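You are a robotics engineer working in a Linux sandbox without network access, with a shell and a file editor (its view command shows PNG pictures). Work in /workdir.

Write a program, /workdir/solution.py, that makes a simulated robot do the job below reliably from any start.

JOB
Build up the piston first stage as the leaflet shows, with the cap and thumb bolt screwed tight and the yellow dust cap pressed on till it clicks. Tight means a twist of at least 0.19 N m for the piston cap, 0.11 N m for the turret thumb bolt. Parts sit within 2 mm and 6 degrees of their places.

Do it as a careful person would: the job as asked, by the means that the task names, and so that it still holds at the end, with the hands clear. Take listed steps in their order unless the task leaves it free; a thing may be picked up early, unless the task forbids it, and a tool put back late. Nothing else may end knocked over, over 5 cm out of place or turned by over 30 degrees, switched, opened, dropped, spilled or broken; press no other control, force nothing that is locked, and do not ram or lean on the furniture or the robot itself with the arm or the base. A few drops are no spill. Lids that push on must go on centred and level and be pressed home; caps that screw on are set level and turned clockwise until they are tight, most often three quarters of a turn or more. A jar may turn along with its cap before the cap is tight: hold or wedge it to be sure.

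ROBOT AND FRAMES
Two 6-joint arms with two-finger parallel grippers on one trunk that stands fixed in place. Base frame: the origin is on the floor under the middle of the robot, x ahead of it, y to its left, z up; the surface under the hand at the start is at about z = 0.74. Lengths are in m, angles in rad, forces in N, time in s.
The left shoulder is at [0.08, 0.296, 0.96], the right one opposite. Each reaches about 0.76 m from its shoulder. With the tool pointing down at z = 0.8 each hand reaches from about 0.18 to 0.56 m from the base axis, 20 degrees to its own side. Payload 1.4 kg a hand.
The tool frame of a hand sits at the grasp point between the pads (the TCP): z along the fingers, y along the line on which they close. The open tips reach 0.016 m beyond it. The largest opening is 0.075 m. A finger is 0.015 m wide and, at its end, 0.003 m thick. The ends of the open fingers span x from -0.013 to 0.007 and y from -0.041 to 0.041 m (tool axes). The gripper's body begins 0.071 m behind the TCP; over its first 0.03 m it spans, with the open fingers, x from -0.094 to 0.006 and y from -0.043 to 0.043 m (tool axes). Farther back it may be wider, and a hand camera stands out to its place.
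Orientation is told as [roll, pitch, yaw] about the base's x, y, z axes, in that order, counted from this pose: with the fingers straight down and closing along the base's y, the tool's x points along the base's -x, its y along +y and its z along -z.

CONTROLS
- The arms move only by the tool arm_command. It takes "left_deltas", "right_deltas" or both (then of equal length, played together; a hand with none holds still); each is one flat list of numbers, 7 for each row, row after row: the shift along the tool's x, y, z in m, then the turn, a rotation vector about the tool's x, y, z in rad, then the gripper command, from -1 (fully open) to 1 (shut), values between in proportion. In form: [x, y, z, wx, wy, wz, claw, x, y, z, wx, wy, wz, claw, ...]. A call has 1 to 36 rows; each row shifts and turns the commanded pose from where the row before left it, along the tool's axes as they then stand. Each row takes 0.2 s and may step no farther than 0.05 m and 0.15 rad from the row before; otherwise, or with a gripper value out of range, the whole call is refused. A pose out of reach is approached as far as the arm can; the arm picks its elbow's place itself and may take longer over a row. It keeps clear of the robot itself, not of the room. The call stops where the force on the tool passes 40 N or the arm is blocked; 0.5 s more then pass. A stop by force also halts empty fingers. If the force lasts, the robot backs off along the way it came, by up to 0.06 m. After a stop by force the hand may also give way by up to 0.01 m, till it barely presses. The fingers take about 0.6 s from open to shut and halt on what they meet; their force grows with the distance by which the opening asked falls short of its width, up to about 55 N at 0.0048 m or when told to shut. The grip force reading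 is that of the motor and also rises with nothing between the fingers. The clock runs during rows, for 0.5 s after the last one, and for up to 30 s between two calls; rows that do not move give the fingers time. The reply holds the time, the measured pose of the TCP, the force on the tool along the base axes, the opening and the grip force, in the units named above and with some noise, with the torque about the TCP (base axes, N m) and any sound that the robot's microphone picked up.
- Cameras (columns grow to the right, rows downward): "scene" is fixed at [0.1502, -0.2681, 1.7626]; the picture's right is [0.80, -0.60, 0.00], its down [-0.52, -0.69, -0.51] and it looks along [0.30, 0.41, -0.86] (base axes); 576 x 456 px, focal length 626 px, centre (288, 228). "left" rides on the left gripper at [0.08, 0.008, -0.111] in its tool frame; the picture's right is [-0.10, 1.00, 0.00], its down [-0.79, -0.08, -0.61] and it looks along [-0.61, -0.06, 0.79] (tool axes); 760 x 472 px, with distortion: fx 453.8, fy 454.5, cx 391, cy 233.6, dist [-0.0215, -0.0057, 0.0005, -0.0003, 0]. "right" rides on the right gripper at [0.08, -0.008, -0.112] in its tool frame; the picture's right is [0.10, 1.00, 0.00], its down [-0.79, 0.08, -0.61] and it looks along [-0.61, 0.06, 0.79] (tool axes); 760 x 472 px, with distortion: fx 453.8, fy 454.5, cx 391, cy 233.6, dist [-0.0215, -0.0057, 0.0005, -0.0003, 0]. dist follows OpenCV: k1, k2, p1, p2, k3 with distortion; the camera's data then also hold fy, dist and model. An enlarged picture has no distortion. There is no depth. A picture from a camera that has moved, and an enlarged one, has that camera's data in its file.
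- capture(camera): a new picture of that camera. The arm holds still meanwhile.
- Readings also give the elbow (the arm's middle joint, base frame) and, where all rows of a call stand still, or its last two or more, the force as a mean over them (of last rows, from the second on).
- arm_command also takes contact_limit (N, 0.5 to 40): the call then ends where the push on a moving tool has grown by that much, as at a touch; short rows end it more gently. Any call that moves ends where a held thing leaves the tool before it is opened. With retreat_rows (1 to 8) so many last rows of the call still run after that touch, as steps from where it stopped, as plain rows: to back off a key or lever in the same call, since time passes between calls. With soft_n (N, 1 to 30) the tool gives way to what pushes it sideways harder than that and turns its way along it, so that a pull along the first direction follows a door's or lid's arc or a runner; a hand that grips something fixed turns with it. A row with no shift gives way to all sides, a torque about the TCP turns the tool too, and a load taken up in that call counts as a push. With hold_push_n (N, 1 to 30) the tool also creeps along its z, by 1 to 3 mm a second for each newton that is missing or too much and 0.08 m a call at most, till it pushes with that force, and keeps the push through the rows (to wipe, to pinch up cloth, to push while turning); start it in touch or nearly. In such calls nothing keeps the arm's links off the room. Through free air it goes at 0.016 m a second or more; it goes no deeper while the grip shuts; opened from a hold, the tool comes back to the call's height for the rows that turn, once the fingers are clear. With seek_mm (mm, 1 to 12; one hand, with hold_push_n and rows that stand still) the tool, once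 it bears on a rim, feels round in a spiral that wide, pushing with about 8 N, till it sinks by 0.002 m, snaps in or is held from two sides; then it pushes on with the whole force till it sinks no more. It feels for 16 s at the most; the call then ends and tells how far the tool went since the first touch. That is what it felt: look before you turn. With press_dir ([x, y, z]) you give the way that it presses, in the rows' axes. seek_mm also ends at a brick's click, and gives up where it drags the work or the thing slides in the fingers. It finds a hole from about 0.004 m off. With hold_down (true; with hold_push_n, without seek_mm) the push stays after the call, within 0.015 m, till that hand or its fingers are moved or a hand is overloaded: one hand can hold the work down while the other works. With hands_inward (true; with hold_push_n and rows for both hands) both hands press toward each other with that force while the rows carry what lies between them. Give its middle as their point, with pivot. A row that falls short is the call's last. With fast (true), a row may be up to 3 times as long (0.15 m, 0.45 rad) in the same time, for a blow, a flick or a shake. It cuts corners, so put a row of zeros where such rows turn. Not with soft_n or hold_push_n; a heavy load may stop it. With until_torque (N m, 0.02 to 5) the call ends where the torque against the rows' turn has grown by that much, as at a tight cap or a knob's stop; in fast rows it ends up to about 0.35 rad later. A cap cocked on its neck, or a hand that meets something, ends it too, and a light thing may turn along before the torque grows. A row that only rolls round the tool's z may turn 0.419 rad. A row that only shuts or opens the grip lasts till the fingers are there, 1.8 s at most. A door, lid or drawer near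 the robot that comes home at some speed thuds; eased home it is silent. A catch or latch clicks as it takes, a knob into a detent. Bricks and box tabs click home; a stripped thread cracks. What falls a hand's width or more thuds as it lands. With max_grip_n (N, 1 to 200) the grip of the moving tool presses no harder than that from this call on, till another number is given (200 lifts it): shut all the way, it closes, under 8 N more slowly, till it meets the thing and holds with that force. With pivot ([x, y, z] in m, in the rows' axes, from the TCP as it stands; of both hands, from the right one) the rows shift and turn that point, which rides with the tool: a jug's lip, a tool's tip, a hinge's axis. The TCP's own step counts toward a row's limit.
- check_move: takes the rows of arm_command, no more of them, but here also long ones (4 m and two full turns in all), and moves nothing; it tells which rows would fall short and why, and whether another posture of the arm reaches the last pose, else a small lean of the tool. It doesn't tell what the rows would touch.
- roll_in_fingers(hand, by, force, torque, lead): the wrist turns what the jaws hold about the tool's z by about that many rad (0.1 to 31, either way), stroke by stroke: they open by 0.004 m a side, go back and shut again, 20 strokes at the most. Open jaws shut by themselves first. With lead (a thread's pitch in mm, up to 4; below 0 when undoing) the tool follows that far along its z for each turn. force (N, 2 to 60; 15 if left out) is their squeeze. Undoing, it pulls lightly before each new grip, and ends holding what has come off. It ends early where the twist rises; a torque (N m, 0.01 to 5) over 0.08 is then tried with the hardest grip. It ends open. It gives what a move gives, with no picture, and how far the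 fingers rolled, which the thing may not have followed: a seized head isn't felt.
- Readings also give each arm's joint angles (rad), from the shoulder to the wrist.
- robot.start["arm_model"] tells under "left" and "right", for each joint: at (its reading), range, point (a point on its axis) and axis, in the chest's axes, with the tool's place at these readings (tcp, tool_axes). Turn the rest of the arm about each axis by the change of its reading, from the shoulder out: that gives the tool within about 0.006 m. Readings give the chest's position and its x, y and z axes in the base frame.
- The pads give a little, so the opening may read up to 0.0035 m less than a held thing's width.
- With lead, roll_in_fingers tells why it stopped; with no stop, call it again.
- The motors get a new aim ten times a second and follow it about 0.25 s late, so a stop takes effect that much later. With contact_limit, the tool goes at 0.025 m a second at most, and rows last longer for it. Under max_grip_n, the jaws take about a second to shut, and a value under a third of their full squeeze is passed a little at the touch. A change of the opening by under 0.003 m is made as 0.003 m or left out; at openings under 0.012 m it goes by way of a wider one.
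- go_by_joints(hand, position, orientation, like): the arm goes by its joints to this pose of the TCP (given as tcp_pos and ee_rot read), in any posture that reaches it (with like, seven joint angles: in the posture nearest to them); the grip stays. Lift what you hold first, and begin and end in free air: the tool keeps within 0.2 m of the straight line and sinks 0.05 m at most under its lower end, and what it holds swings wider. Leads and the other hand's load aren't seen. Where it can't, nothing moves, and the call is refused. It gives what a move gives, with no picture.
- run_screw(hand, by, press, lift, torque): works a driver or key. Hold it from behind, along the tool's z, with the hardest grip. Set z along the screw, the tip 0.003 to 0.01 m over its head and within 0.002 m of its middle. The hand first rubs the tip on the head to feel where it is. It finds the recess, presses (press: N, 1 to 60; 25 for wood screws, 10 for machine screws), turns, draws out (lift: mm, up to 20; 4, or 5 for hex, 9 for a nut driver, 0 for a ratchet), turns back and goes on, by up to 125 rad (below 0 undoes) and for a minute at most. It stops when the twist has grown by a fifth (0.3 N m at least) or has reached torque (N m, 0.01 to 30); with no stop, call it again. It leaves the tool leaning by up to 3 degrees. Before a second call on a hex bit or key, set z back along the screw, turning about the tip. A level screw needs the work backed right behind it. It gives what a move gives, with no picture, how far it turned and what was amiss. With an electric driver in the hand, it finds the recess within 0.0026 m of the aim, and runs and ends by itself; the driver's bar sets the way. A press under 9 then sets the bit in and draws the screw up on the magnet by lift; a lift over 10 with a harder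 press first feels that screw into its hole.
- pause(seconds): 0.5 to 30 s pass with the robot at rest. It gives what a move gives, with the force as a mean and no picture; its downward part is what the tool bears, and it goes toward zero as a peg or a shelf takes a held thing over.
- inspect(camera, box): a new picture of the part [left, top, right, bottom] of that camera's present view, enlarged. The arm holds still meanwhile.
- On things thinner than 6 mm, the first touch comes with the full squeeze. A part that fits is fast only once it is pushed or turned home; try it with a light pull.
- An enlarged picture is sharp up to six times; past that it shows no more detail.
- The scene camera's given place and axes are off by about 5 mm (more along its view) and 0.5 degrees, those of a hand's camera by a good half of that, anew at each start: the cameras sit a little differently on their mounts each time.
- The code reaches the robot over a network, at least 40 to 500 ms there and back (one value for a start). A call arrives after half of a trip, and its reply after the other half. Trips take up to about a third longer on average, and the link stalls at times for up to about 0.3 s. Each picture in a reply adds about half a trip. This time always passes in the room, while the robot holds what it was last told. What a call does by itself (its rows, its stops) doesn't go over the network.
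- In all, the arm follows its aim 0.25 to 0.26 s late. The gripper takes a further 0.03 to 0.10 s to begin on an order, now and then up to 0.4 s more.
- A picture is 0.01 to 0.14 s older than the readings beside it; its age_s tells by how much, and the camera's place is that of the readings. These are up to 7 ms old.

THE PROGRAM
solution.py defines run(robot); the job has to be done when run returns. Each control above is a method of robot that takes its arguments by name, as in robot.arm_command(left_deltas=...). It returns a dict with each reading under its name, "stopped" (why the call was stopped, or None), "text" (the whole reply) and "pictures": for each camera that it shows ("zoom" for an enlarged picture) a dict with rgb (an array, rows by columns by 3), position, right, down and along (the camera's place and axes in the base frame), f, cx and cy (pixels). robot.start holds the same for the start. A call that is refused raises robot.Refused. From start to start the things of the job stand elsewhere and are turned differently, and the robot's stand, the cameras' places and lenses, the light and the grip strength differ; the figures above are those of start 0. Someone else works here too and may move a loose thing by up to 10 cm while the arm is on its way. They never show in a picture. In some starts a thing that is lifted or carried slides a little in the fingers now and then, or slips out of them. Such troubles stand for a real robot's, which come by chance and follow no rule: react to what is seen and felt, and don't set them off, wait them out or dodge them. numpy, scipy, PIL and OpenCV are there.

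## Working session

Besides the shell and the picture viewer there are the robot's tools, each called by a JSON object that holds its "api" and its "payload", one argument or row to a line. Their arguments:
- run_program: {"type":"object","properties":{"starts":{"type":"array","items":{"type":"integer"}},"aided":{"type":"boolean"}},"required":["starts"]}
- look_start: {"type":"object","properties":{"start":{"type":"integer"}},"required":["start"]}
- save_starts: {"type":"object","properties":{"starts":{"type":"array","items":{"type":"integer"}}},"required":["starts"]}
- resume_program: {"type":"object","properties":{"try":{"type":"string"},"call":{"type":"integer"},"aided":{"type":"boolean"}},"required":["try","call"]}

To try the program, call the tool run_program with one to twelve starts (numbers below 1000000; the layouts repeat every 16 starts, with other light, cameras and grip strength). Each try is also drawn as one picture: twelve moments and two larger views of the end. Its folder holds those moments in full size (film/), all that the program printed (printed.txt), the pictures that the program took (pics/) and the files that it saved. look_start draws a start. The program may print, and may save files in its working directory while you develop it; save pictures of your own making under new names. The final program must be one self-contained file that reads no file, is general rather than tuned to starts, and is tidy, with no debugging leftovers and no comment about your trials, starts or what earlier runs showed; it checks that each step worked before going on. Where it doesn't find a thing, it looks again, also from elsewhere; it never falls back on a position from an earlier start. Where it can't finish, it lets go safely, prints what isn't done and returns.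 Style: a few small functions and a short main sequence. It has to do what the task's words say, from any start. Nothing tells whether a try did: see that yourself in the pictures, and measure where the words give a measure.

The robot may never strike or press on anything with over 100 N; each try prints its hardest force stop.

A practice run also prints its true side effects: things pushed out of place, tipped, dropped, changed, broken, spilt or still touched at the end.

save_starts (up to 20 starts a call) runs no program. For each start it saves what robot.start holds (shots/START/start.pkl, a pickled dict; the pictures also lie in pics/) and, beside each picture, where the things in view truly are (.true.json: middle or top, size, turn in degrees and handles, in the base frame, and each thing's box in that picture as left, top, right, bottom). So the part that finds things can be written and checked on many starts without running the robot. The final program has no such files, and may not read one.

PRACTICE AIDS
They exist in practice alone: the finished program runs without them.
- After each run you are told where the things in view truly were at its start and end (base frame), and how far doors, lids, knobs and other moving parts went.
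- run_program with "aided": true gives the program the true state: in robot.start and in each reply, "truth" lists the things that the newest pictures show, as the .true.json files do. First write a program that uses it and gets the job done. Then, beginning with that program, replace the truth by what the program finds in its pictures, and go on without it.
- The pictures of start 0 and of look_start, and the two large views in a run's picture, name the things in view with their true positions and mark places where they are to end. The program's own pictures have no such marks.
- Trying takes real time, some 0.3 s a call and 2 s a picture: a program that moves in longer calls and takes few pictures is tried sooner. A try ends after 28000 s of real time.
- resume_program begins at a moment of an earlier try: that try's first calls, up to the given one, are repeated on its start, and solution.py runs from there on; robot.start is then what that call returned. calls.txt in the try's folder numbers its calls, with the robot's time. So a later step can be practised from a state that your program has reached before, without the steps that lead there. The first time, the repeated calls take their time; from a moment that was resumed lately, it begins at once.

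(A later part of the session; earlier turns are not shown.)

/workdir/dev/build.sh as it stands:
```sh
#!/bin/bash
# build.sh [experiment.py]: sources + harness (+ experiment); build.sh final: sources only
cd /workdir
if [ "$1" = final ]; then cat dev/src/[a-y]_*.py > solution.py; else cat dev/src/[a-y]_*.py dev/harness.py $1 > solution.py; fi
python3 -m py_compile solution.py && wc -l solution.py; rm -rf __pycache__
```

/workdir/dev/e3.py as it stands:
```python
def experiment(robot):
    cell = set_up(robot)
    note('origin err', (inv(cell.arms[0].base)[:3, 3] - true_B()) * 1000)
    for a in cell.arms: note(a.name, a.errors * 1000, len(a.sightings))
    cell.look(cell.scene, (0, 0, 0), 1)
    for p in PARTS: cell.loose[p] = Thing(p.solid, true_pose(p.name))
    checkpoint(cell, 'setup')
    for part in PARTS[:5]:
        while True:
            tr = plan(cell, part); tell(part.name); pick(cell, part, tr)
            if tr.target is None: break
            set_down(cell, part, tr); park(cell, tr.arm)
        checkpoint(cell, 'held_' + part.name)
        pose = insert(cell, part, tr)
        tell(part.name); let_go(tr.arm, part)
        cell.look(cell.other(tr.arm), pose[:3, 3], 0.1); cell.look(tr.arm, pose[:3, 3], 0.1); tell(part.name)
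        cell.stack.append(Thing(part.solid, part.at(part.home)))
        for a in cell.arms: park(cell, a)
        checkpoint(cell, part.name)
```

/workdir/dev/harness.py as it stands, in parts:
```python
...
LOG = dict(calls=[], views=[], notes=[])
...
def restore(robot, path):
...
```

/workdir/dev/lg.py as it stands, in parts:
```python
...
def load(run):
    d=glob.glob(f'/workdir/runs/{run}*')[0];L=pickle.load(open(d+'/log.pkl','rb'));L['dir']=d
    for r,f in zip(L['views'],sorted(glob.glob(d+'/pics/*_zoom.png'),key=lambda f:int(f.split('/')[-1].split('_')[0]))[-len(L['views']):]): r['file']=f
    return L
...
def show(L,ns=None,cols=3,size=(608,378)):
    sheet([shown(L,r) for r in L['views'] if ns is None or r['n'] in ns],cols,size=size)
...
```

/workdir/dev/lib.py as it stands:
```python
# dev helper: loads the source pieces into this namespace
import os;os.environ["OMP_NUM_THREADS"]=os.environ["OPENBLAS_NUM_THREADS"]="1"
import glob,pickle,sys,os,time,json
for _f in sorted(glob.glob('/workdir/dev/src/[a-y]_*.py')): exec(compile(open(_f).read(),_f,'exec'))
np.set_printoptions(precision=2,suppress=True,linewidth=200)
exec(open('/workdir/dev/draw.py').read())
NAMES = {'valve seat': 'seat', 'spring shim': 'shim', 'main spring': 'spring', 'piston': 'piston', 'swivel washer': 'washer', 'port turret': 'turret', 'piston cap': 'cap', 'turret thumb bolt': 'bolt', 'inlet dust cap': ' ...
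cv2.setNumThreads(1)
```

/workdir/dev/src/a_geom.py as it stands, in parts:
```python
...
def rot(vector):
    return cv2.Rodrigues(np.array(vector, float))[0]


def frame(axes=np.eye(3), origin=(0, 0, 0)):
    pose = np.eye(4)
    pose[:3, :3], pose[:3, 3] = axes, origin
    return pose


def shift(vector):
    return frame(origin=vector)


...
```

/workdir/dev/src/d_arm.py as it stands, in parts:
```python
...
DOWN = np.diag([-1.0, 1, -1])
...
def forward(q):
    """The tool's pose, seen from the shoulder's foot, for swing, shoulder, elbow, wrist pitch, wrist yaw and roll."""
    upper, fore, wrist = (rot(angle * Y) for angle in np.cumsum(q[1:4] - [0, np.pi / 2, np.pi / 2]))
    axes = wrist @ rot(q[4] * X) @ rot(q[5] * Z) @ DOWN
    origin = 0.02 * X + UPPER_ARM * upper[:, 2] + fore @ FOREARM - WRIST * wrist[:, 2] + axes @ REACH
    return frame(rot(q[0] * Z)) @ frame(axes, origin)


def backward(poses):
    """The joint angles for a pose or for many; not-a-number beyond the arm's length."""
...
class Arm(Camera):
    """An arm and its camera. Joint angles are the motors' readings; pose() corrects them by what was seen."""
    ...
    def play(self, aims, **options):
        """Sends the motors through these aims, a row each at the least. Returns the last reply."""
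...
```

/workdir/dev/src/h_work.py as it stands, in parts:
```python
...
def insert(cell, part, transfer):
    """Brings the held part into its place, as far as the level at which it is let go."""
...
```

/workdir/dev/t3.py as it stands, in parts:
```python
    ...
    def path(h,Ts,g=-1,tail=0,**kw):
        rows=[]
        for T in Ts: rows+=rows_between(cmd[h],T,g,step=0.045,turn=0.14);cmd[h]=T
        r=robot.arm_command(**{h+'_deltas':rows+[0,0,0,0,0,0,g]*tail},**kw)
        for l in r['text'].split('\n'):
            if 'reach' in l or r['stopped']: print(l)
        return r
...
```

```bash
cd /workdir; cat $(ls -d runs/* | tail -1)/log.txt
```

```text
[26 44s] origin err [ 5.72 -9.64  0.  ]
[26 44s] left [ -6.1   14.4   -5.27  22.93 -22.73 -40.27 -16.23   6.41   4.18  -0.02  -5.04  -1.4   10.58  -6.17   0.51] 5
[26 44s] right [ -1.47   0.38   1.79 -52.01 -12.66 -21.41  -5.62   2.38  -4.18  -5.35   0.52  -0.37  -8.48  -7.83   1.22] 5
[27 44s] CHECKPOINT setup
[27 44s] plan seat left lean 30.00 grip 0 cost 0.43 None
[27 44s] TRUE seat [ 57. 305.  -3.] tilt 0 yaw 144.00 z [-11.   5.]
[30 49s] recheck seat [ 52.86 305.54  -3.43] [ 0. -0.  1.] [0.47]
[32 54s]   settle 2 [ 0.13 -0.85 -0.66] sag [  1  -1 -12  13   2   2]
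[33 54s] recheck seat [ 51.91 304.79  -4.41] [-0.  0.  1.] [0.46]
[34 57s]   settle 1 [-0.71 -0.    0.38] sag [ 1 -1 -9  6  3  5]
[35 57s] recheck seat [ 51.15 304.08  -4.34] [-0. -0.  1.] [0.39]
[37 61s]   settle 2 [-0.86  0.04 -0.17] sag [  4  -1 -10   9  -2   3]
[38 61s] recheck seat [ 54.19 302.47  -6.44] [-0.01 -0.    1.  ] [0.46]
[39 63s]   creep [ -0.    -0.   -15.97] went [ -0.36   0.06 -15.22]
[41 67s] pick gap 10.90 of 12.00
[41 67s] CHECKPOINT held_seat
[45 75s] watch xyz [  8.83  -5.28 107.72] tilt [-0.45  0.23] load [ 4.82  0.06 26.33] sc [0.58 0.58 0.63]
[51 89s]   settle 6 [-0.79  0.35 -1.78] sag [ 3 -3 -3  5 -2  4]
[53 89s] watch xyz [-0.29  0.85 87.31] tilt [ 0.21 -0.14] load [ 4.82 -0.1  26.41] sc [0.56 0.58 0.6 ]
[56 96s]   settle 3 [-0.17  0.09 -0.27] sag [  1   3 -15  12   0   3]
[58 96s] watch xyz [ 0.15  0.31 88.95] tilt [0.09 0.04] load [ 4.92 -0.05 26.37] sc [0.56 0.56 0.62]
[59 98s]   creep [-0.   -0.   -7.95] went [-0.57 -0.01 -7.25]
[61 98s] watch xyz [-0.29  0.25 81.73] tilt [0.2  0.82] load [ 4.76 -0.06 26.36] sc [0.53 0.38 0.61]
[62 100s]   creep [-0.   -0.   -2.73] went [ 0.06 -0.34 -4.52]
[64 100s] watch xyz [-0.39 -0.04 77.25] tilt [1.17 1.12] load [ 4.67 -0.2  26.43] sc [0.55 0.42 0.61]
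[64 100s] TRUE seat [-0.  0. 85.] tilt 0 yaw 116.00 z [77. 93.]
[68 104s] TRUE seat [-0.  0. 66.] tilt 0 yaw 116.00 z [58. 74.]
[70 112s] CHECKPOINT seat
[70 112s] plan shim right lean 15.00 grip 0 cost 0.40 None
[70 112s] TRUE shim [-95. 190.  10.] tilt 0 yaw -90.00 z [ 9. 12.]
[73 119s] recheck shim [-94.96 191.24  12.7 ] [ 0.   -0.01  1.  ] [0.56]
[75 123s]   settle 2 [ 0.25 -0.53 -1.56] sag [  1   3 -12   4   2   2]
[76 123s] recheck shim [-93.17 189.7   12.39] [ 0.   -0.01  1.  ] [0.47]
[77 126s]   settle 1 [-0.28  0.7  -0.54] sag [  0   1 -10   3   3   1]
[78 126s] recheck shim [-93.21 190.09  12.95] [ 0.   -0.01  1.  ] [0.48]
[79 128s]   creep [ -0.   -0.  -12.9] went [  0.36  -0.67 -13.03]
[81 132s] pick gap 28.20 of 28.80
[81 132s] CHECKPOINT held_shim
[85 138s] watch xyz [ -3.81  -0.82 100.59] tilt [-0.86  0.1 ] load [ 1.92  0.03 12.96] sc [0.57 0.58 0.56]
[88 146s]   settle 3 [-0.12  0.12  0.47] sag [-2  1 -7  1  1  3]
[90 146s] watch xyz [-0.08 -0.09 89.05] tilt [-0.01  0.15] load [ 1.96 -0.02 12.92] sc [0.57 0.55 0.57]
[91 148s]   creep [-0.   -0.   -8.05] went [ 0.58 -0.54 -7.4 ]
[93 148s] watch xyz [ 0.51 -0.13 82.02] tilt [0.86 0.54] load [ 2.06  0.07 13.01] sc [0.62 0.62 0.58]
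[94 150s]   creep [-0.   -0.   -1.52] went [-0.  -0.  -0.5]
[96 150s] watch xyz [ 0.64 -0.21 81.48] tilt [0.92 0.07] load [ 1.95 -0.02 13.06] sc [0.6  0.61 0.56]
[96 150s] TRUE shim [ 1.  0. 83.] tilt 1 yaw -122.00 z [81. 85.]
[100 154s] TRUE shim [ 1.  0. 79.] tilt 0 yaw -122.00 z [78. 81.]
[102 161s] CHECKPOINT shim
[102 161s] plan spring left lean 30.00 grip 0 cost 0.24 None
[102 161s] TRUE spring [ 94. 150.  14.] tilt 0 yaw 10.00 z [ 0. 28.]
[105 167s] recheck spring [ 90.83 148.61  11.76] [0. 0. 1.] [0.49]
[111 180s]   settle 6 [-1.72 -0.27 -2.  ] sag [ 3 -7  5 -2  3  2]
[112 180s] recheck spring [ 90.53 148.04  10.52] [0.01 0.   1.  ] [0.48]
[113 182s]   settle 1 [-0.61 -0.62  0.02] sag [ 6 -5  1  3 -2  2]
[114 182s] recheck spring [ 90.48 147.94  10.67] [0.01 0.   1.  ] [0.47]
[115 184s]   creep [ -0.    -0.   -13.87] went [ -1.01   0.41 -13.37]
[117 188s] pick gap 26.90 of 27.20
[117 188s] CHECKPOINT held_spring
[121 195s] watch xyz [  0.9   -3.1  106.01] tilt [ 0.26 -0.23] load [ 8.99  0.11 23.  ] sc [0.56 0.5  0.57]
[127 208s]   settle 6 [-1.32 -0.04 -1.23] sag [  3 -14   8  -5   1   1]
[129 208s] watch xyz [-0.02  1.69 87.3 ] tilt [0.45 0.35] load [ 8.9   0.06 23.14] sc [0.52 0.5  0.55]
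[135 222s]   settle 6 [ 1.86 -0.86  1.26] sag [  2 -15  13  -8   1   3]
[137 222s] watch xyz [ 1.68 -0.98 90.16] tilt [-0.29 -0.16] load [ 9.07  0.16 23.01] sc [0.52 0.47 0.56]
[143 235s]   settle 6 [ 0.78 -2.35  2.37] sag [  2 -16  17 -10   1   4]
[145 235s] watch xyz [ 1.38 -2.02 91.57] tilt [0.24 0.3 ] load [ 9.12  0.1  22.86] sc [0.52 0.48 0.55]
[149 244s]   settle 4 [-0.13  0.04  0.6 ] sag [  3 -13  12  -7  -2   0]
[151 244s] watch xyz [-0.19 -0.32 89.17] tilt [-1.34  0.44] load [ 8.91  0.13 23.45] sc [0.51 0.48 0.55]
[157 258s]   settle 6 [ 1.95  0.03 -0.38] sag [  1 -17  16  -7   0   4]
[159 258s] watch xyz [ 1.89 -0.06 89.17] tilt [-0.14  0.31] load [ 8.89  0.2  23.18] sc [0.54 0.46 0.56]
[160 260s]   creep [-0.   -0.   -8.17] went [ 0.5  -1.75 -3.38]
[162 260s] watch xyz [ 2.5  -1.81 85.76] tilt [0.09 0.06] load [ 8.88  0.13 23.28] sc [0.54 0.49 0.57]
[168 274s]   settle 6 [-0.55  0.58 -0.63] sag [  4 -15   9  -5   2   1]
[170 274s] watch xyz [-1.02  0.06 88.55] tilt [-0.04  0.36] load [ 8.9   0.15 23.28] sc [0.53 0.52 0.56]
[176 288s]   settle 6 [ 0.85  0.2  -0.38] sag [  4 -15   9   0  -2  -3]
[178 288s] watch xyz [ 1.11  0.84 88.15] tilt [ 0.29 -0.19] load [ 8.89  0.08 23.4 ] sc [0.54 0.52 0.56]
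[184 301s]   settle 6 [0.62 0.14 2.76] sag [  6 -17  13  -8  -4   2]
[186 301s] watch xyz [ 0.91  0.21 91.91] tilt [ 0.47 -0.65] load [ 9.1   0.13 23.  ] sc [0.54 0.5  0.56]
[192 315s]   settle 6 [0.82 0.03 1.9 ] sag [  4 -16  12  -4  -4   1]
[194 315s] watch xyz [ 0.74 -0.07 90.14] tilt [-1.34  0.63] load [ 8.95  0.24 23.14] sc [0.52 0.47 0.55]
[200 328s]   settle 6 [-0.05  0.18 -4.9 ] sag [  4 -19   6   1  -3   0]
[202 328s] watch xyz [-0.42 -0.54 85.18] tilt [-0.16  0.62] load [ 8.69  0.13 23.19] sc [0.54 0.48 0.57]
[203 330s]   creep [-0.   -0.   -4.18] went [-0.58 -0.69  0.1 ]
[205 330s] watch xyz [-0.46 -0.56 85.03] tilt [0.43 0.32] load [ 8.81  0.1  23.13] sc [0.52 0.52 0.56]
[211 344s]   settle 6 [-0.97 -0.34  0.23] sag [  6 -11   6   0  -7   1]
[213 344s] watch xyz [-1.61  0.66 88.6 ] tilt [-1.   -0.47] load [ 9.91  0.21 22.75] sc [0.51 0.51 0.55]
[219 358s]   settle 6 [-0.21 -0.    0.48] sag [  7 -19  22 -11  -6   1]
[221 358s] watch xyz [-0.18 -0.71 89.97] tilt [-0.37 -0.02] load [ 9.99  0.15 22.91] sc [0.55 0.45 0.56]
[223 363s]   settle 2 [-0.29  0.17  0.48] sag [  9 -17  17  -8  -7  -4]
[225 363s] watch xyz [-0.08  0.44 89.18] tilt [-0.08 -0.32] load [ 9.89  0.21 22.92] sc [0.54 0.48 0.56]
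[226 366s]   creep [-0.   -0.   -8.18] went [-0.09  0.38 -7.84]
[228 366s] watch xyz [-0.48  0.67 82.38] tilt [0.28 1.01] load [ 9.7   0.09 22.71] sc [0.56 0.51 0.58]
[229 367s]   creep [-0.   -0.   -2.38] went [ 0.3  -0.78 -0.93]
[231 367s] watch xyz [ 0.02  0.04 81.33] tilt [0.06 1.39] load [ 9.67  0.06 22.67] sc [0.54 0.54 0.57]
[231 367s] TRUE spring [-0.  0. 95.] tilt 1 yaw -27.00 z [ 81. 109.]
[235 371s] TRUE spring [-0.  0. 95.] tilt 0 yaw -27.00 z [ 81. 109.]
[237 380s] CHECKPOINT spring
[237 380s] plan piston left lean 30.00 grip 0 cost 0.20 None
[237 380s] TRUE piston [100. 263.  22.] tilt 0 yaw -156.00 z [ 0. 45.]
[240 384s] recheck piston [ 95.72 261.13  21.63] [-0.   -0.01  1.  ] [0.63]
[245 395s]   settle 5 [-0.32 -0.44 -0.56] sag [10 -7  3  4 -6 -5]
[246 395s] recheck piston [ 95.12 260.71  20.54] [-0. -0.  1.] [0.55]
[247 398s]   settle 1 [-0.05  0.03  0.35] sag [ 11  -6   3   3 -10  -6]
[248 398s] recheck piston [ 95.32 260.1   20.52] [-0. -0.  1.] [0.54]
[252 407s]   settle 4 [-0.51  0.45  0.77] sag [10 -7  2  2 -7 -6]
[253 407s] recheck piston [ 94.76 259.71  20.08] [-0.   -0.01  1.  ] [0.53]
[254 408s]   creep [ -0.   -0.  -15.2] went [  0.88  -0.81 -14.45]
[256 412s] pick gap 32.10 of 32.50
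[256 412s] CHECKPOINT held_piston
[260 420s] watch xyz [ 2.   -3.86 98.52] tilt [ 0.13 -1.6 ] load [20.04  0.56 48.32] sc [0.6  0.46 0.52]
[266 433s]   settle 6 [-0.71  0.77  0.1 ] sag [  8 -29  22 -14  -9  -5]
[268 433s] watch xyz [ 0.69  0.71 89.7 ] tilt [-1.53  0.86] load [18.68  0.26 48.9 ] sc [0.52 0.46 0.56]
[274 447s]   settle 6 [-0.2  -0.5   0.36] sag [  9 -30  24 -12  -9  -2]
[276 447s] watch xyz [-0.13  0.07 89.77] tilt [ 0.38 -0.65] load [19.01  0.51 48.86] sc [0.51 0.44 0.56]
[277 449s]   creep [-0.   -0.   -8.77] went [ 0.43  0.07 -7.48]
[279 449s] watch xyz [ 0.51 -1.12 82.36] tilt [-0.15  0.08] load [18.71  0.53 48.81] sc [0.52 0.47 0.56]
[280 452s]   creep [ -0.    -0.   -10.36] went [-0.17 -0.51 -8.56]
[282 452s] watch xyz [ 0.51 -0.94 73.63] tilt [0.39 0.08] load [19.25  0.53 48.08] sc [0.56 0.49 0.56]
[282 452s] TRUE piston [-0.  0. 97.] tilt 2 yaw 149.00 z [ 74. 120.]
[286 456s] TRUE piston [-0.  0. 96.] tilt 0 yaw 148.00 z [ 74. 119.]
[288 464s] CHECKPOINT piston
[288 464s] plan cap left lean 67.50 grip 1 cost 0.50 None
[288 464s] TRUE cap [-107.   88.   21.] tilt 90 yaw 121.00 z [-8. 51.]
[291 470s] recheck cap [-111.07   89.3    19.87] [0.86 0.51 0.  ] [0.46]
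[296 480s]   settle 5 [-0.63 -0.48 -1.36] sag [ 13 -16   9   5  -3 -13]
[297 480s] recheck cap [-112.58   88.55   19.2 ] [0.87 0.5  0.01] [0.47]
[301 489s]   settle 4 [-0.69  0.42 -1.28] sag [ 11 -17  10   5  -6 -11]
[302 489s] recheck cap [-112.93   88.67   19.27] [0.87 0.5  0.01] [0.48]
[303 491s]   creep [  0.    -0.   -12.65] went [ -0.64  -0.28 -11.36]
[305 494s] pick gap 42.30 of 42.60
[305 494s] CHECKPOINT held_cap
[309 504s] watch xyz [ -5.25   8.96 117.76] tilt [ 0.57 -2.34] load [31.46 -0.21 19.73] sc [0.44 0.43 0.5 ]
[315 518s]   settle 6 [-1.48 -0.47 -4.17] sag [ 11 -34  10 -40  -8   4]
[317 518s] watch xyz [ -0.55   1.25 119.13] tilt [ 0.4 -1.1] load [32.52  0.39 18.14] sc [0.49 0.48 0.55]
[323 532s]   settle 6 [ 0.63 -0.71 -1.6 ] sag [ 10 -38   4 -40  -4   6]
[325 532s] watch xyz [ -0.04  -1.77 119.18] tilt [-1.19  1.03] load [31.84 -0.25 19.18] sc [0.49 0.45 0.55]
[329 541s]   settle 4 [ 0.05  0.17 -0.69] sag [  9 -38   1 -38  -3   7]
[331 541s] watch xyz [  4.78  -2.5  119.12] tilt [ 1.46 -0.43] load [32.43 -0.49 18.49] sc [0.43 0.35 0.52]
[337 555s]   settle 6 [-0.81  2.12  0.52] sag [ 10 -32  -5 -36  -5   6]
[339 555s] watch xyz [  0.37   1.01 121.14] tilt [-0.15 -0.15] load [31.97 -0.26 19.41] sc [0.48 0.39 0.53]
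[344 566s]   settle 5 [ 0.35 -0.08  0.54] sag [  9 -33  -4 -40  -1   7]
[346 566s] watch xyz [  3.23  -3.19 121.39] tilt [ 0.   -0.04] load [31.46 -0.17 19.79] sc [0.48 0.33 0.52]
[347 569s]   creep [-0.   -0.   -8.39] went [ 1.63 -1.9  -4.36]
[349 569s] watch xyz [ -3.38   1.04 117.89] tilt [-0.86  0.44] load [33.77  0.16 16.92] sc [0.49 0.43 0.54]
[350 572s]   settle 1 [-0.31  0.32  0.35] sag [  9 -32  -7 -37  -3   7]
[352 572s] watch xyz [  7.29  -4.7  120.38] tilt [0.67 0.16] load [32.54 -0.31 18.59] sc [0.49 0.33 0.53]
[357 584s]   settle 5 [-0.2   0.1   0.72] sag [  9 -33  -1 -40   0   8]
[359 584s] watch xyz [ -8.9    4.98 119.53] tilt [ 0.14 -0.72] load [33.26  0.17 17.63] sc [0.42 0.4  0.54]
[365 597s]   settle 6 [ 0.92 -0.94  0.06] sag [ 10 -34  -4 -35  -3   6]
[367 597s] watch xyz [  8.62  -5.69 122.96] tilt [0.07 0.39] load [33.11  0.06 17.82] sc [0.45 0.3  0.51]
[373 611s]   settle 6 [-1.   -0.53  0.08] sag [  9 -37  -3 -36  -8   5]
[375 611s] watch xyz [ -1.85   1.1  121.76] tilt [-0.2   0.06] load [32.47 -0.11 18.59] sc [0.49 0.39 0.53]
[377 616s]   settle 2 [-0.11  0.18 -0.9 ] sag [  9 -33  -7 -37  -5   7]
[379 616s] watch xyz [ -6.48   4.93 118.84] tilt [-2.43  1.32] load [31.61 -0.16 19.85] sc [0.52 0.41 0.53]
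[380 618s]   creep [-0.   -0.   -5.84] went [ 0.62 -1.3  -2.59]
[382 618s] watch xyz [ -3.59   3.07 118.01] tilt [-0.93  0.06] load [33.55  0.48 17.24] sc [0.5  0.39 0.55]
[383 622s]   settle 1 [-0.33 -0.28 -0.08] sag [ 11 -33  -7 -37 -10   6]
[385 622s] watch xyz [  2.39  -2.96 119.83] tilt [ 1.02 -0.32] load [33.37 -0.18 17.53] sc [0.49 0.36 0.55]
[391 635s]   settle 6 [ 1.14  0.35 -0.59] sag [ 13 -32  -4 -40  -8   6]
[393 635s] watch xyz [ -2.98   2.89 119.43] tilt [-0.87  0.25] load [31.86 -0.17 19.3 ] sc [0.45 0.37 0.53]
[399 649s]   settle 6 [-0.03 -0.32  0.45] sag [ 12 -31  -8 -34  -4   6]
[401 649s] watch xyz [  4.2   -3.79 122.05] tilt [ 1.3  -0.11] load [33.33 -0.44 18.93] sc [0.45 0.32 0.51]
[402 652s]   settle 1 [ 0.07 -0.08 -0.82] sag [ 12 -32  -5 -39  -5   4]
[404 652s] watch xyz [  1.33  -0.56 120.2 ] tilt [-0.47  0.2 ] load [33.12 -0.46 19.41] sc [0.46 0.37 0.54]
[410 666s]   settle 6 [-0.03 -0.18 -1.26] sag [ 13 -31  -8 -38  -7   4]
[412 666s] watch xyz [  0.62  -0.64 119.9 ] tilt [-0.19  0.14] load [33.08 -0.32 19.32] sc [0.48 0.38 0.53]
[413 668s]   creep [-0.  -0.  -6.9] went [ 1.23 -1.91 -2.41]
[415 668s] watch xyz [  0.27  -1.53 117.87] tilt [-0.71  0.7 ] load [33.47 -0.32 18.98] sc [0.47 0.41 0.53]
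[421 682s]   settle 6 [-0.08 -0.25 -0.01] sag [ 13 -31  -9 -33  -1   7]
[423 682s] watch xyz [ -4.26  -0.3  119.47] tilt [ 2.63 -1.9 ] load [35.22 -0.09 16.61] sc [0.48 0.37 0.53]
[425 687s]   settle 2 [-0.23  0.11  0.5 ] sag [ 15 -31  -8 -39  -6   4]
[427 687s] Traceback (most recent call last):
  File "solution.py", line 982, in run
    (globals().get('experiment') or _real_run)(SPY)
    ~~~~~~~~~~~~~~~~~~~~~~~~~~~~~~~~~~~~~~~~~~^^^^^
  File "solution.py", line 1046, in experiment
    pose = insert(cell, part, tr)
  File "solution.py", line 924, in insert
    pose = line_up(cell, arm, part, pose, part.entry + 0.003, 0.0005)
  File "solution.py", line 909, in line_up
    pose = watch(cell, arm, part)
  File "solution.py", line 1018, in g
    r = f(*a, **k); note(name, *fmt(r, *a)); return r
  File "solution.py", line 900, in watch
    raise Trouble(f'the {part.name} is not seen in the fingers')
<run_path>.Trouble: the cap is not seen in the fingers

[427 687s] real 2178.49 cpu 40.98
```

```bash
cd /workdir
cat > /tmp/a.py <<'EOF'
import sys;sys.path.insert(0,'/workdir/dev')
from lib import *
np.set_printoptions(precision=1,suppress=True,linewidth=200,formatter={'float':lambda x:'%6.1f'%x})
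L=pickle.load(open(f'/workdir/runs/012_start7/log.pkl','rb'))
foot=shift([.06,.3,.96]);cmd=None
for c in L['calls']:
    r=c['reply'];kw=c['kw']
    if c['name']=='go_by_joints' and kw['hand']=='left': cmd=inv(foot)@frame(Rotation.from_euler('xyz',kw['orientation']).as_matrix()@DOWN,kw['position'])
    if 'left_deltas' in kw:
        rows=np.reshape(kw['left_deltas'],(-1,7));first=None
        for w in rows:
            cmd=cmd@frame(rot(w[3:6]),w[:3])
            if first is None: first=backward(cmd)
        q=backward(inv(foot)@frame(Rotation.from_euler('xyz',r['left_ee_rot']).as_matrix()@DOWN,r['left_tcp_pos']))
        if 121<c['n']<160 or 308<c['n']<330: print(c['n'],len(rows),'q',q*1000,'lag',(backward(cmd)-q)*1000,'back',(first-backward(cmd))*1000)
EOF
python3 /tmp/a.py
```

```text
122 7 q [-815.8  725.8 1326.1  538.3   28.8   64.6] lag [   0.8    2.9   18.7  -17.5   -9.9  -10.3] back [  14.0  -49.0  -53.7   55.8   34.0   30.0]
123 7 q [-815.9  725.2 1319.0  539.1   30.2   62.7] lag [   0.2    0.0   28.5  -24.0   -9.1  -10.5] back [  14.0  -49.0  -53.7   55.8   34.0   30.0]
124 7 q [-815.4  721.0 1331.6  528.0   36.6   61.3] lag [  -0.9    1.1   23.6  -19.1  -14.3   -9.9] back [  14.0  -49.0  -53.7   55.8   34.0   30.0]
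125 7 q [-816.2  721.1 1326.9  530.3   32.0   58.5] lag [  -1.1    0.8   27.1  -19.9  -12.9   -6.9] back [  14.0  -49.0  -53.7   55.8   34.0   30.0]
126 7 q [-815.7  724.7 1331.3  528.4   32.4   60.0] lag [  -2.0   -2.9   24.9  -18.2  -13.5   -6.2] back [  14.0  -49.0  -53.7   55.8   34.0   30.0]
127 7 q [-817.2  720.3 1335.1  527.7   27.9   63.8] lag [  -1.2   -1.3   20.2  -16.2   -9.3   -8.9] back [  14.0  -49.0  -53.7   55.8   34.0   30.0]
130 7 q [-824.8  721.2 1321.9  537.9   42.0   68.4] lag [  -0.2    0.2   24.1  -19.7  -12.8  -12.4] back [  14.0  -48.9  -53.8   55.8   34.0   30.0]
131 7 q [-824.3  727.2 1317.1  538.4   36.4   61.3] lag [   0.2   -4.7   30.5  -22.0   -8.8   -8.2] back [  14.0  -48.9  -53.8   55.8   34.0   30.0]
132 7 q [-824.2  719.1 1332.5  531.3   40.1   67.2] lag [   0.5    0.4   20.2  -17.2  -10.2  -11.9] back [  14.0  -48.9  -53.8   55.8   34.0   30.0]
133 7 q [-823.8  720.2 1328.3  530.5   43.4   60.8] lag [   0.6    1.9   18.5  -13.7  -13.8   -7.6] back [  14.0  -48.9  -53.8   55.8   34.0   30.0]
134 7 q [-822.4  722.4 1327.8  535.7   39.8   64.0] lag [  -0.7    1.5   16.2  -15.5  -12.8   -8.4] back [  14.0  -48.9  -53.8   55.8   34.0   30.0]
135 7 q [-821.3  728.0 1310.7  541.9   36.0   60.4] lag [  -2.7   -3.8   30.8  -22.1   -9.1   -4.5] back [  14.0  -48.9  -53.8   55.8   34.0   30.0]
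138 7 q [-821.0  724.4 1324.8  532.9   29.4   66.1] lag [  -1.2   -3.8   25.8  -17.8   -9.0   -9.6] back [  14.0  -48.9  -53.8   55.9   34.0   30.0]
139 7 q [-820.9  723.6 1326.2  532.5   30.3   62.6] lag [  -0.7   -4.1   23.8  -15.7   -9.0   -8.8] back [  14.0  -48.9  -53.8   55.9   34.0   30.0]
140 7 q [-818.7  718.3 1337.6  526.5   32.4   56.5] lag [  -2.4    0.6   10.9   -7.7  -11.0   -3.0] back [  14.0  -48.9  -53.8   55.9   34.0   30.0]
141 7 q [-820.3  718.6 1322.6  535.3   34.3   61.9] lag [  -1.9    3.4   16.3  -10.4  -14.1   -4.4] back [  14.0  -48.9  -53.8   55.9   34.0   30.0]
142 7 q [-819.0  722.6 1324.4  537.2   27.7   63.6] lag [  -3.2    2.4   15.4  -12.2  -10.1   -5.9] back [  14.0  -48.9  -53.8   55.9   34.0   30.0]
143 7 q [-821.9  729.9 1301.9  550.4   29.2   60.9] lag [  -1.1   -4.8   37.6  -26.8   -9.6   -4.1] back [  14.0  -48.9  -53.8   55.9   34.0   30.0]
146 7 q [-821.5  721.1 1331.5  528.1   37.2   62.2] lag [  -3.9   -0.4   22.9  -14.0  -11.2   -7.6] back [  14.0  -48.9  -53.8   55.8   34.0   30.0]
147 7 q [-823.6  722.1 1326.4  536.2   35.9   60.7] lag [  -3.4    0.2   22.3  -16.3  -10.7   -8.3] back [  14.0  -48.9  -53.8   55.8   34.0   30.0]
148 7 q [-826.1  722.7 1323.1  534.9   36.8   58.5] lag [  -1.1    0.5   23.5  -14.9  -11.6   -7.1] back [  14.0  -48.9  -53.8   55.8   34.0   30.0]
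149 7 q [-824.5  723.7 1319.9  541.2   38.4   61.5] lag [  -1.1    0.0   26.9  -20.2  -13.7   -9.7] back [  14.0  -48.9  -53.8   55.8   34.0   30.0]
152 7 q [-817.6  751.0 1271.7  589.1   21.7   60.9] lag [  -2.7   -6.0   30.4  -22.6   -9.3   -7.3] back [  14.0  -48.3  -54.7   56.0   34.0   30.0]
153 7 q [-820.6  746.2 1277.9  582.1   28.6   63.3] lag [  -0.7   -5.5   27.5  -18.2  -13.5   -8.5] back [  14.0  -48.3  -54.7   56.0   34.0   30.0]
154 7 q [-818.9  747.2 1275.6  586.0   22.6   62.0] lag [  -1.2   -7.4   28.6  -19.9   -9.7   -7.6] back [  14.0  -48.3  -54.7   56.0   34.0   30.0]
155 7 q [-820.8  741.1 1275.5  584.5   27.5   65.8] lag [   0.6   -3.0   29.2  -18.9  -12.7  -11.1] back [  14.0  -48.3  -54.7   56.0   34.0   30.0]
156 7 q [-818.0  741.0 1278.5  586.5   24.2   59.3] lag [  -1.0   -0.2   26.8  -20.4  -10.8   -6.8] back [  14.0  -48.3  -54.7   56.0   34.0   30.0]
157 7 q [-816.3  748.7 1271.9  583.4   24.5   57.8] lag [  -3.3   -5.2   31.8  -18.2  -10.3   -3.1] back [  14.0  -48.3  -54.7   56.0   34.0   30.0]
310 7 q [-914.3  413.3 2034.7 -457.4  383.3  177.7] lag [   4.5   -5.2   23.7  -23.7  -20.9   -3.2] back [  14.0  -59.2  -46.3   58.7   34.0   30.0]
311 7 q [-916.5  418.4 2033.2 -465.8  384.0  188.1] lag [   4.9  -11.3   25.0  -27.0  -24.3   -2.1] back [  14.0  -59.2  -46.3   58.7   34.0   30.0]
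312 7 q [-916.2  416.2 2037.6 -470.3  379.5  189.8] lag [   4.4  -13.7   21.3  -28.3  -23.0    0.5] back [  14.0  -59.2  -46.3   58.7   34.0   30.0]
313 7 q [-917.9  414.3 2033.4 -457.7  380.4  195.9] lag [   5.5  -14.9   23.2  -43.6  -24.0   -2.5] back [  14.0  -59.2  -46.3   58.7   34.0   30.0]
314 7 q [-917.0  414.7 2034.3 -461.6  375.1  198.7] lag [   5.3  -16.9   22.9  -51.3  -19.4   -6.5] back [  14.0  -59.2  -46.3   58.7   34.0   30.0]
315 7 q [-918.9  418.8 2032.6 -467.9  376.4  193.5] lag [   7.3  -23.1   24.5  -53.8  -17.7   -4.5] back [  14.0  -59.2  -46.3   58.7   34.0   30.0]
318 7 q [-917.1  417.8 2046.8 -493.3  368.3  195.2] lag [   6.3  -22.7   21.4  -53.0  -14.4   -1.1] back [  14.0  -59.6  -45.9   58.7   34.0   30.0]
319 7 q [-918.0  415.4 2049.6 -493.8  376.2  201.2] lag [   6.9  -21.4   16.8  -52.6  -19.4   -4.6] back [  14.0  -59.6  -45.9   58.7   34.0   30.0]
320 7 q [-915.8  411.8 2048.1 -487.8  367.6  196.6] lag [   5.0  -17.3   14.5  -58.6  -13.4   -1.6] back [  14.0  -59.6  -45.9   58.7   34.0   30.0]
321 7 q [-917.0  421.6 2048.1 -501.8  370.0  197.9] lag [   5.1  -24.1   11.9  -44.6  -12.4   -1.4] back [  14.0  -59.6  -45.9   58.7   34.0   30.0]
322 7 q [-920.0  414.0 2043.4 -485.6  378.4  200.3] lag [   7.8  -20.3   13.9  -55.6  -19.0   -3.2] back [  14.0  -59.6  -45.9   58.7   34.0   30.0]
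323 7 q [-916.3  422.2 2038.7 -491.0  369.0  198.6] lag [   5.8  -27.0   19.2  -55.4  -13.7   -2.5] back [  14.0  -59.6  -45.9   58.7   34.0   30.0]
326 7 q [-911.4  419.3 2012.8 -436.3  361.6  197.8] lag [   6.1  -28.8   16.8  -45.5  -14.0    1.1] back [  14.0  -58.7  -46.7   58.5   34.0   30.0]
327 7 q [-909.8  412.7 2016.7 -426.7  360.1  204.2] lag [   4.4  -24.0   12.4  -50.6  -11.9   -2.8] back [  14.0  -58.7  -46.7   58.5   34.0   30.0]
328 7 q [-912.3  414.9 2010.7 -431.5  366.6  203.8] lag [   5.7  -24.1   15.2  -48.0  -16.7   -4.3] back [  14.0  -58.7  -46.7   58.5   34.0   30.0]
329 7 q [-910.9  416.8 2011.6 -428.3  360.5  198.7] lag [   4.8  -25.5   15.4  -50.0  -13.5   -0.8] back [  14.0  -58.7  -46.7   58.5   34.0   30.0]
```

```bash
cd /workdir; cat > /tmp/b.py <<'EOF'
import sys;sys.path.insert(0,'/workdir/dev')
from lg import *
L=load('012_start7');show(L,[52,53,138+6,145,275,276,330,331,358,359,426,427],4,(456,283))
EOF
python3 /tmp/b.py
```

```text
(no output)
```

View /workdir/m.png

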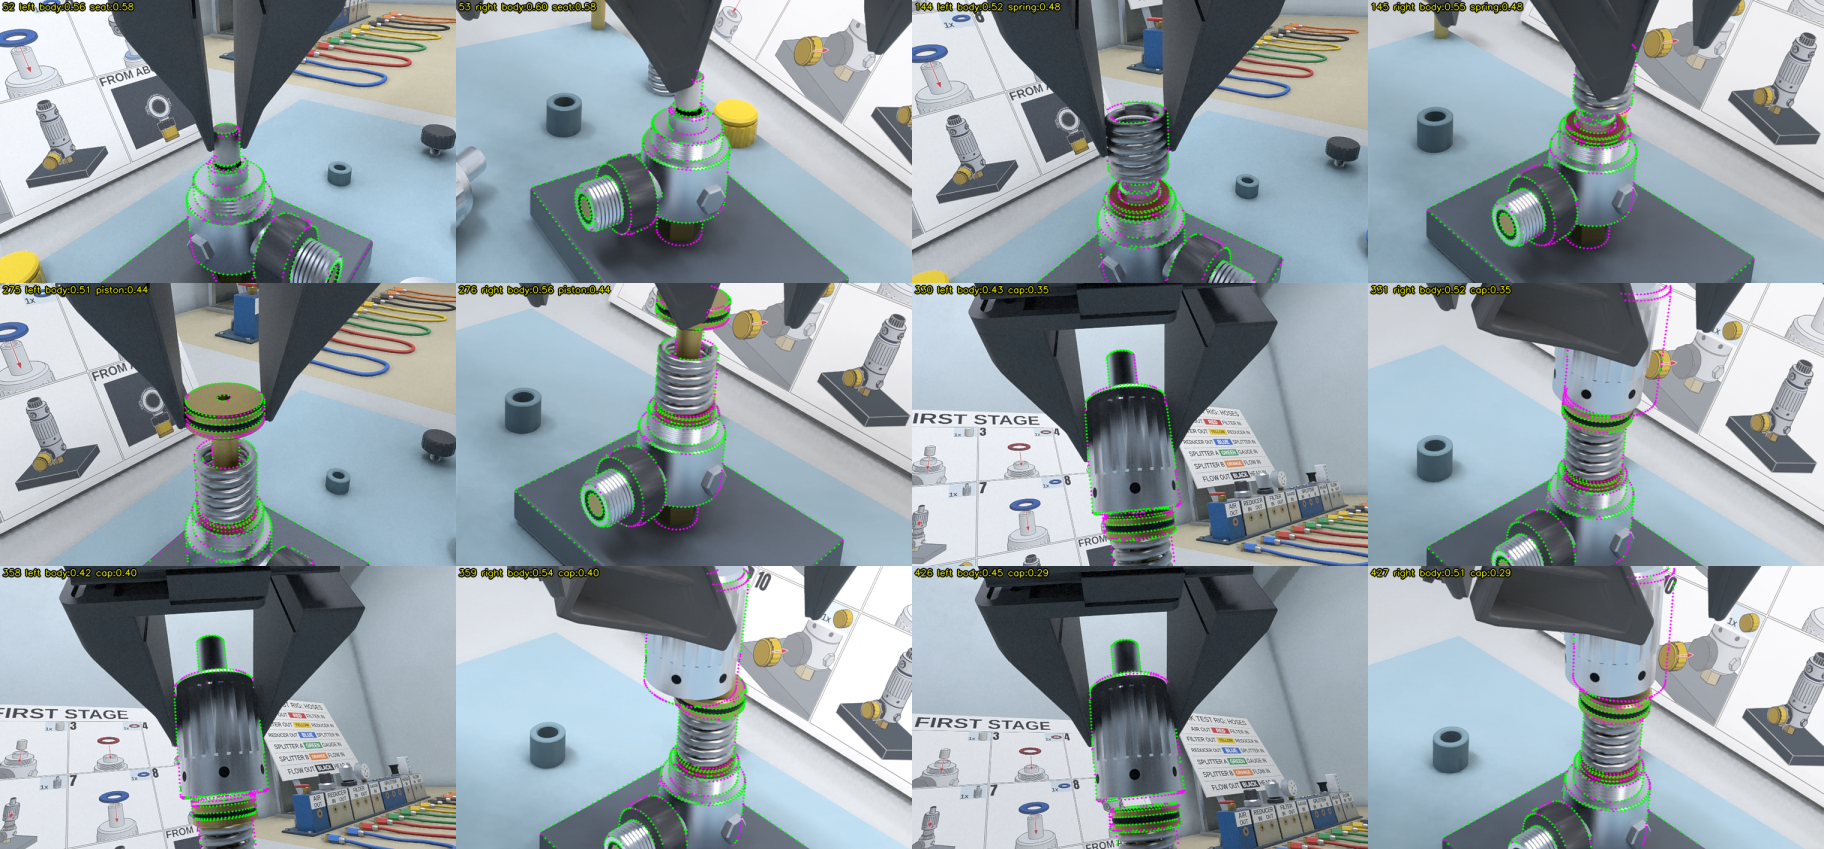

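```bash
cd /workdir; cat > dev/e4.py <<'EOF'
def experiment(robot):
    a = Arm(robot, 'left', 1); rng = np.random.default_rng(0); R = LOG['R'] = []
    q0 = np.array([-0.82, 0.70, 1.31, 0.55, 0.03, 0.06])
    a.play([np.array([-.82, .3, 1.4, .8, 0, 0])]); a.play([q0])
    D = np.array([14, -49, -54, 56, 34, 30]) * .001
    V = {'ease': (D, [1, 1, .7, .45, .25, .1, 0]), 'lin4': (D, [1, 1, .75, .5, .25, 0]), 'big': (1.6 * D, [1, 1, .8, .6, .4, .2, 0]),
         'q2': (D * [0, 0, 1.3, 0, 0, 0], [1, 1, .75, .5, .25, 0]), 'q3': (D * [0, 0, 0, 1, 0, 0], [1, 1, .75, .5, .25, 0]), 'lin2': (D, [1, 1, 1, .5, 0, 0])}
    for name, (d, sh) in V.items():
        for k in range(7):
            r = a.play([q0 + s * d for s in sh]); R.append((name, q0, a.q, r['left_joint angles'], r['left_tcp_pos']))
EOF
dev/build.sh dev/e4.py
```

```text
1042 solution.py
```

{"api": "run_program", "payload": {
  "starts": [0],
  "aided": true
}}

```text
start 0: the program ran to its end; ended at 86 s after 44 calls; force stops 0; side effects: none; picture: runs/013_start0/film.png
truly, at the start (base frame, m): valve seat middle [0.357, 0.113, 0.748], turned 148.0 degrees; spring shim middle [0.435, 0.26, 0.761], turned -90.0 degrees; main spring middle [0.624, 0.32, 0.765], turned 59.0 degrees; piston middle [0.446, 0.173, 0.773], turned 70.0 degrees; swivel washer middle [0.43, -0.055, 0.761], turned -90.0 degrees; port turret middle [0.39, 0.049, 0.762], turned -77.0 degrees; piston cap middle [0.45, 0.341, 0.772], turned 9.0 degrees; turret thumb bolt middle [0.633, 0.242, 0.763], turned -47.0 degrees; inlet dust cap middle [0.61, -0.133, 0.761], turned 71.0 degrees; first stage body middle [0.53, 0.07, 0.794], turned -90.0 degrees; first stage job board middle [0.505, 0.07, 0.755],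 turned -90.0 degrees; red hose middle [0.652, -0.473, 0.744]; blue hose middle [0.652, -0.355, 0.744]
truly, at the end (base frame, m): valve seat middle [0.357, 0.113, 0.748], turned 148.0 degrees; spring shim middle [0.435, 0.26, 0.761], turned -90.0 degrees; main spring middle [0.624, 0.32, 0.765], turned 59.0 degrees; piston middle [0.446, 0.173, 0.773], turned 70.0 degrees; swivel washer middle [0.43, -0.055, 0.761], turned -90.0 degrees; port turret middle [0.39, 0.049, 0.762], turned -77.0 degrees; piston cap middle [0.45, 0.341, 0.772], turned 9.0 degrees; turret thumb bolt middle [0.633, 0.242, 0.763], turned -47.0 degrees; inlet dust cap middle [0.61, -0.133, 0.761], turned 71.0 degrees; first stage body middle [0.53, 0.07, 0.794], turned -90.0 degrees; first stage job board middle [0.505, 0.07, 0.755], turned -90.0 degrees; first stage leaflet middle [0.766, 0.019, 0.873], turned -92.0 degrees; blue hose middle [0.652, -0.355, 0.744]; blue hose plug middle [0.757, -0.323, 0.747], turned -90.0 degrees; red hose middle [0.652, -0.473, 0.744]
```

```bash
cd /workdir; cat > /tmp/a.py <<'EOF'
import sys;sys.path.insert(0,'/workdir/dev')
from lib import *
np.set_printoptions(precision=1,suppress=True,linewidth=200,formatter={'float':lambda x:'%6.1f'%x})
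L=pickle.load(open(sorted(glob.glob('/workdir/runs/*'))[-1]+'/log.pkl','rb'));print(L['notes'])
for n,q0,q,j,p in L['R']:
    j=np.array(j);j=np.array([-j[0],j[1],j[3],j[4],np.pi/2-j[5],j[6]])
    print('%-5s'%n,(q0-q)*1000,'|',(q0-j)[1:4]*1000,'|',(forward(q)-forward(q0))[:3,3]@rot(q0[0]*Z)*1000)
EOF
python3 /tmp/a.py
```

```text
['[44 86s] real 195.54 cpu 0.76']
ease  [  -4.9   16.2    8.6   -8.8  -13.5  -11.1] | [  16.0   11.0  -10.0] | [   1.4    4.4   10.5]
ease  [  -4.3   11.6    7.9   -7.5  -14.3   -8.5] | [  11.0    8.0   -7.0] | [   1.2    4.3    8.0]
ease  [  -3.4   15.3    3.7   -2.7  -10.3   -4.9] | [  16.0    3.0   -2.0] | [   1.4    3.3    8.9]
ease  [  -4.2   15.4    8.4   -9.8  -13.7   -4.4] | [  16.0   10.0  -10.0] | [   1.1    4.3    9.9]
ease  [  -3.8   19.6    1.0   -2.3  -10.9   -7.0] | [  19.0    3.0   -3.0] | [   1.1    3.5   10.2]
ease  [  -3.4   18.8    3.9   -1.9  -16.9   -8.0] | [  19.0    4.0   -3.0] | [   1.9    4.3   10.9]
ease  [  -3.3   21.4   -1.7   -1.5  -10.6   -6.6] | [  19.0    1.0   -5.0] | [   0.6    3.2   10.3]
lin4  [  -4.3   20.8    3.8   -4.5  -12.6   -4.9] | [  23.0    1.0   -2.0] | [   1.4    4.2   11.6]
lin4  [  -5.5   21.5    3.7   -8.7   -5.8   -5.7] | [  21.0    4.0   -9.0] | [   0.5    3.7   11.5]
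lin4  [  -6.3   21.6    1.2   -3.7  -11.7   -6.6] | [  23.0    1.0   -3.0] | [   0.9    5.0   11.2]
lin4  [  -4.8   21.4    2.3   -7.3   -7.7   -5.5] | [  21.0    4.0   -9.0] | [   0.4    3.6   11.1]
lin4  [  -4.5   25.3   -4.9    0.4  -16.3   -7.1] | [  25.0   -4.0    0.0] | [   0.4    4.8   11.4]
lin4  [  -4.0   21.5   -2.6   -1.8  -12.7   -6.9] | [  23.0   -4.0    0.0] | [   0.3    3.9   10.0]
lin4  [  -4.8   22.0   -5.0    1.9  -16.4   -6.2] | [  23.0   -6.0    4.0] | [   0.5    5.0    9.8]
big   [  -8.2   22.0   -2.3   -8.5  -10.1   -5.4] | [  21.0   -1.0  -10.0] | [  -1.1    5.8    9.7]
big   [  -4.5   22.1   -3.1   -0.1  -16.4   -4.7] | [  21.0   -2.0    0.0] | [   0.6    4.9   10.3]
big   [  -6.5   25.6   -9.0    1.5  -13.1   -7.2] | [  25.0   -8.0   -2.0] | [  -0.4    5.3   10.2]
big   [  -5.6   23.4   -7.8    1.2  -15.9   -7.2] | [  23.0   -8.0    0.0] | [  -0.3    5.3    9.5]
big   [  -5.8   20.3   -2.3   -6.0  -13.3   -4.0] | [  21.0   -2.0   -7.0] | [  -0.6    5.1    9.1]
big   [  -2.9   22.0   -3.8   -4.6  -20.1   -8.0] | [  23.0   -4.0   -3.0] | [  -0.6    4.5    9.6]
big   [  -5.0   24.4   -5.5   -7.2  -17.0   -9.6] | [  25.0   -8.0   -5.0] | [  -1.5    5.1   10.0]
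q2    [  -4.2   15.6   -9.7    6.4  -10.1   -5.3] | [  16.0  -11.0    7.0] | [  -0.2    3.7    5.3]
q2    [  -4.1   11.6    0.9    3.9   -6.9   -4.4] | [  12.0   -1.0    4.0] | [   1.9    3.1    6.7]
q2    [  -2.7   10.7   -4.0    7.6   -8.4   -3.9] | [  11.0   -4.0    9.0] | [   1.4    2.7    4.9]
q2    [  -2.7   10.9   -2.8    4.3   -7.2   -2.4] | [  12.0   -4.0    7.0] | [   0.9    2.5    5.1]
q2    [  -4.9    9.7   -1.5    6.5   -3.2   -2.1] | [  11.0   -4.0    9.0] | [   1.7    3.1    5.1]
q2    [  -3.9   12.0   -2.6    9.1   -5.7    0.5] | [  11.0   -2.0    7.0] | [   2.1    3.1    6.2]
q2    [  -4.6   10.4    2.6    3.5   -5.8    0.2] | [  11.0    1.0    5.0] | [   2.2    3.4    6.6]
q3    [  -3.6   10.9   -6.8   -8.5   -2.0    0.2] | [  11.0   -6.0  -10.0] | [  -3.0    2.3    2.5]
q3    [  -4.4    8.8   -2.8  -14.2   -0.3    2.4] | [  11.0   -6.0  -12.0] | [  -3.4    2.5    2.2]
q3    [  -4.0    9.7   -4.7  -15.3   -2.4    1.9] | [   9.0   -4.0  -15.0] | [  -4.1    2.6    1.9]
q3    [  -5.2    9.4   -4.6  -11.0    0.1    3.1] | [  11.0   -4.0  -10.0] | [  -3.1    2.9    2.2]
q3    [  -3.4    8.5   -1.5  -15.4   -2.7    3.2] | [   9.0   -2.0  -14.0] | [  -3.3    2.4    2.4]
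q3    [  -3.2    8.9   -3.9  -14.5   -3.2    3.8] | [   9.0   -4.0  -14.0] | [  -3.7    2.4    1.9]
q3    [  -5.6   10.1   -5.7   -8.7   -0.7    5.2] | [   9.0   -4.0  -10.0] | [  -2.8    3.3    2.4]
lin2  [  -8.9   19.2    1.9    2.2   -8.5    1.6] | [  18.0    4.0   -2.0] | [   2.2    6.3   10.8]
lin2  [  -7.9   17.4    4.6   -4.6   -7.5    2.2] | [  18.0    4.0   -5.0] | [   1.3    5.6   10.1]
lin2  [  -7.4   22.3    4.8   -4.1  -12.5   -1.4] | [  21.0    6.0   -5.0] | [   1.8    6.0   12.8]
lin2  [  -7.5   23.2    1.8   -5.7  -10.2   -1.4] | [  23.0    1.0   -5.0] | [   0.7    5.6   12.0]
lin2  [  -7.8   21.0    2.7   -4.2   -8.2   -2.9] | [  21.0    1.0   -2.0] | [   1.1    5.4   11.3]
lin2  [  -6.8   20.5    8.7   -4.9  -10.4   -2.6] | [  21.0    6.0   -3.0] | [   2.5    5.3   13.1]
lin2  [  -6.3   22.5    7.8   -4.5  -17.0   -4.6] | [  23.0    6.0   -3.0] | [   2.5    6.0   13.9]
```

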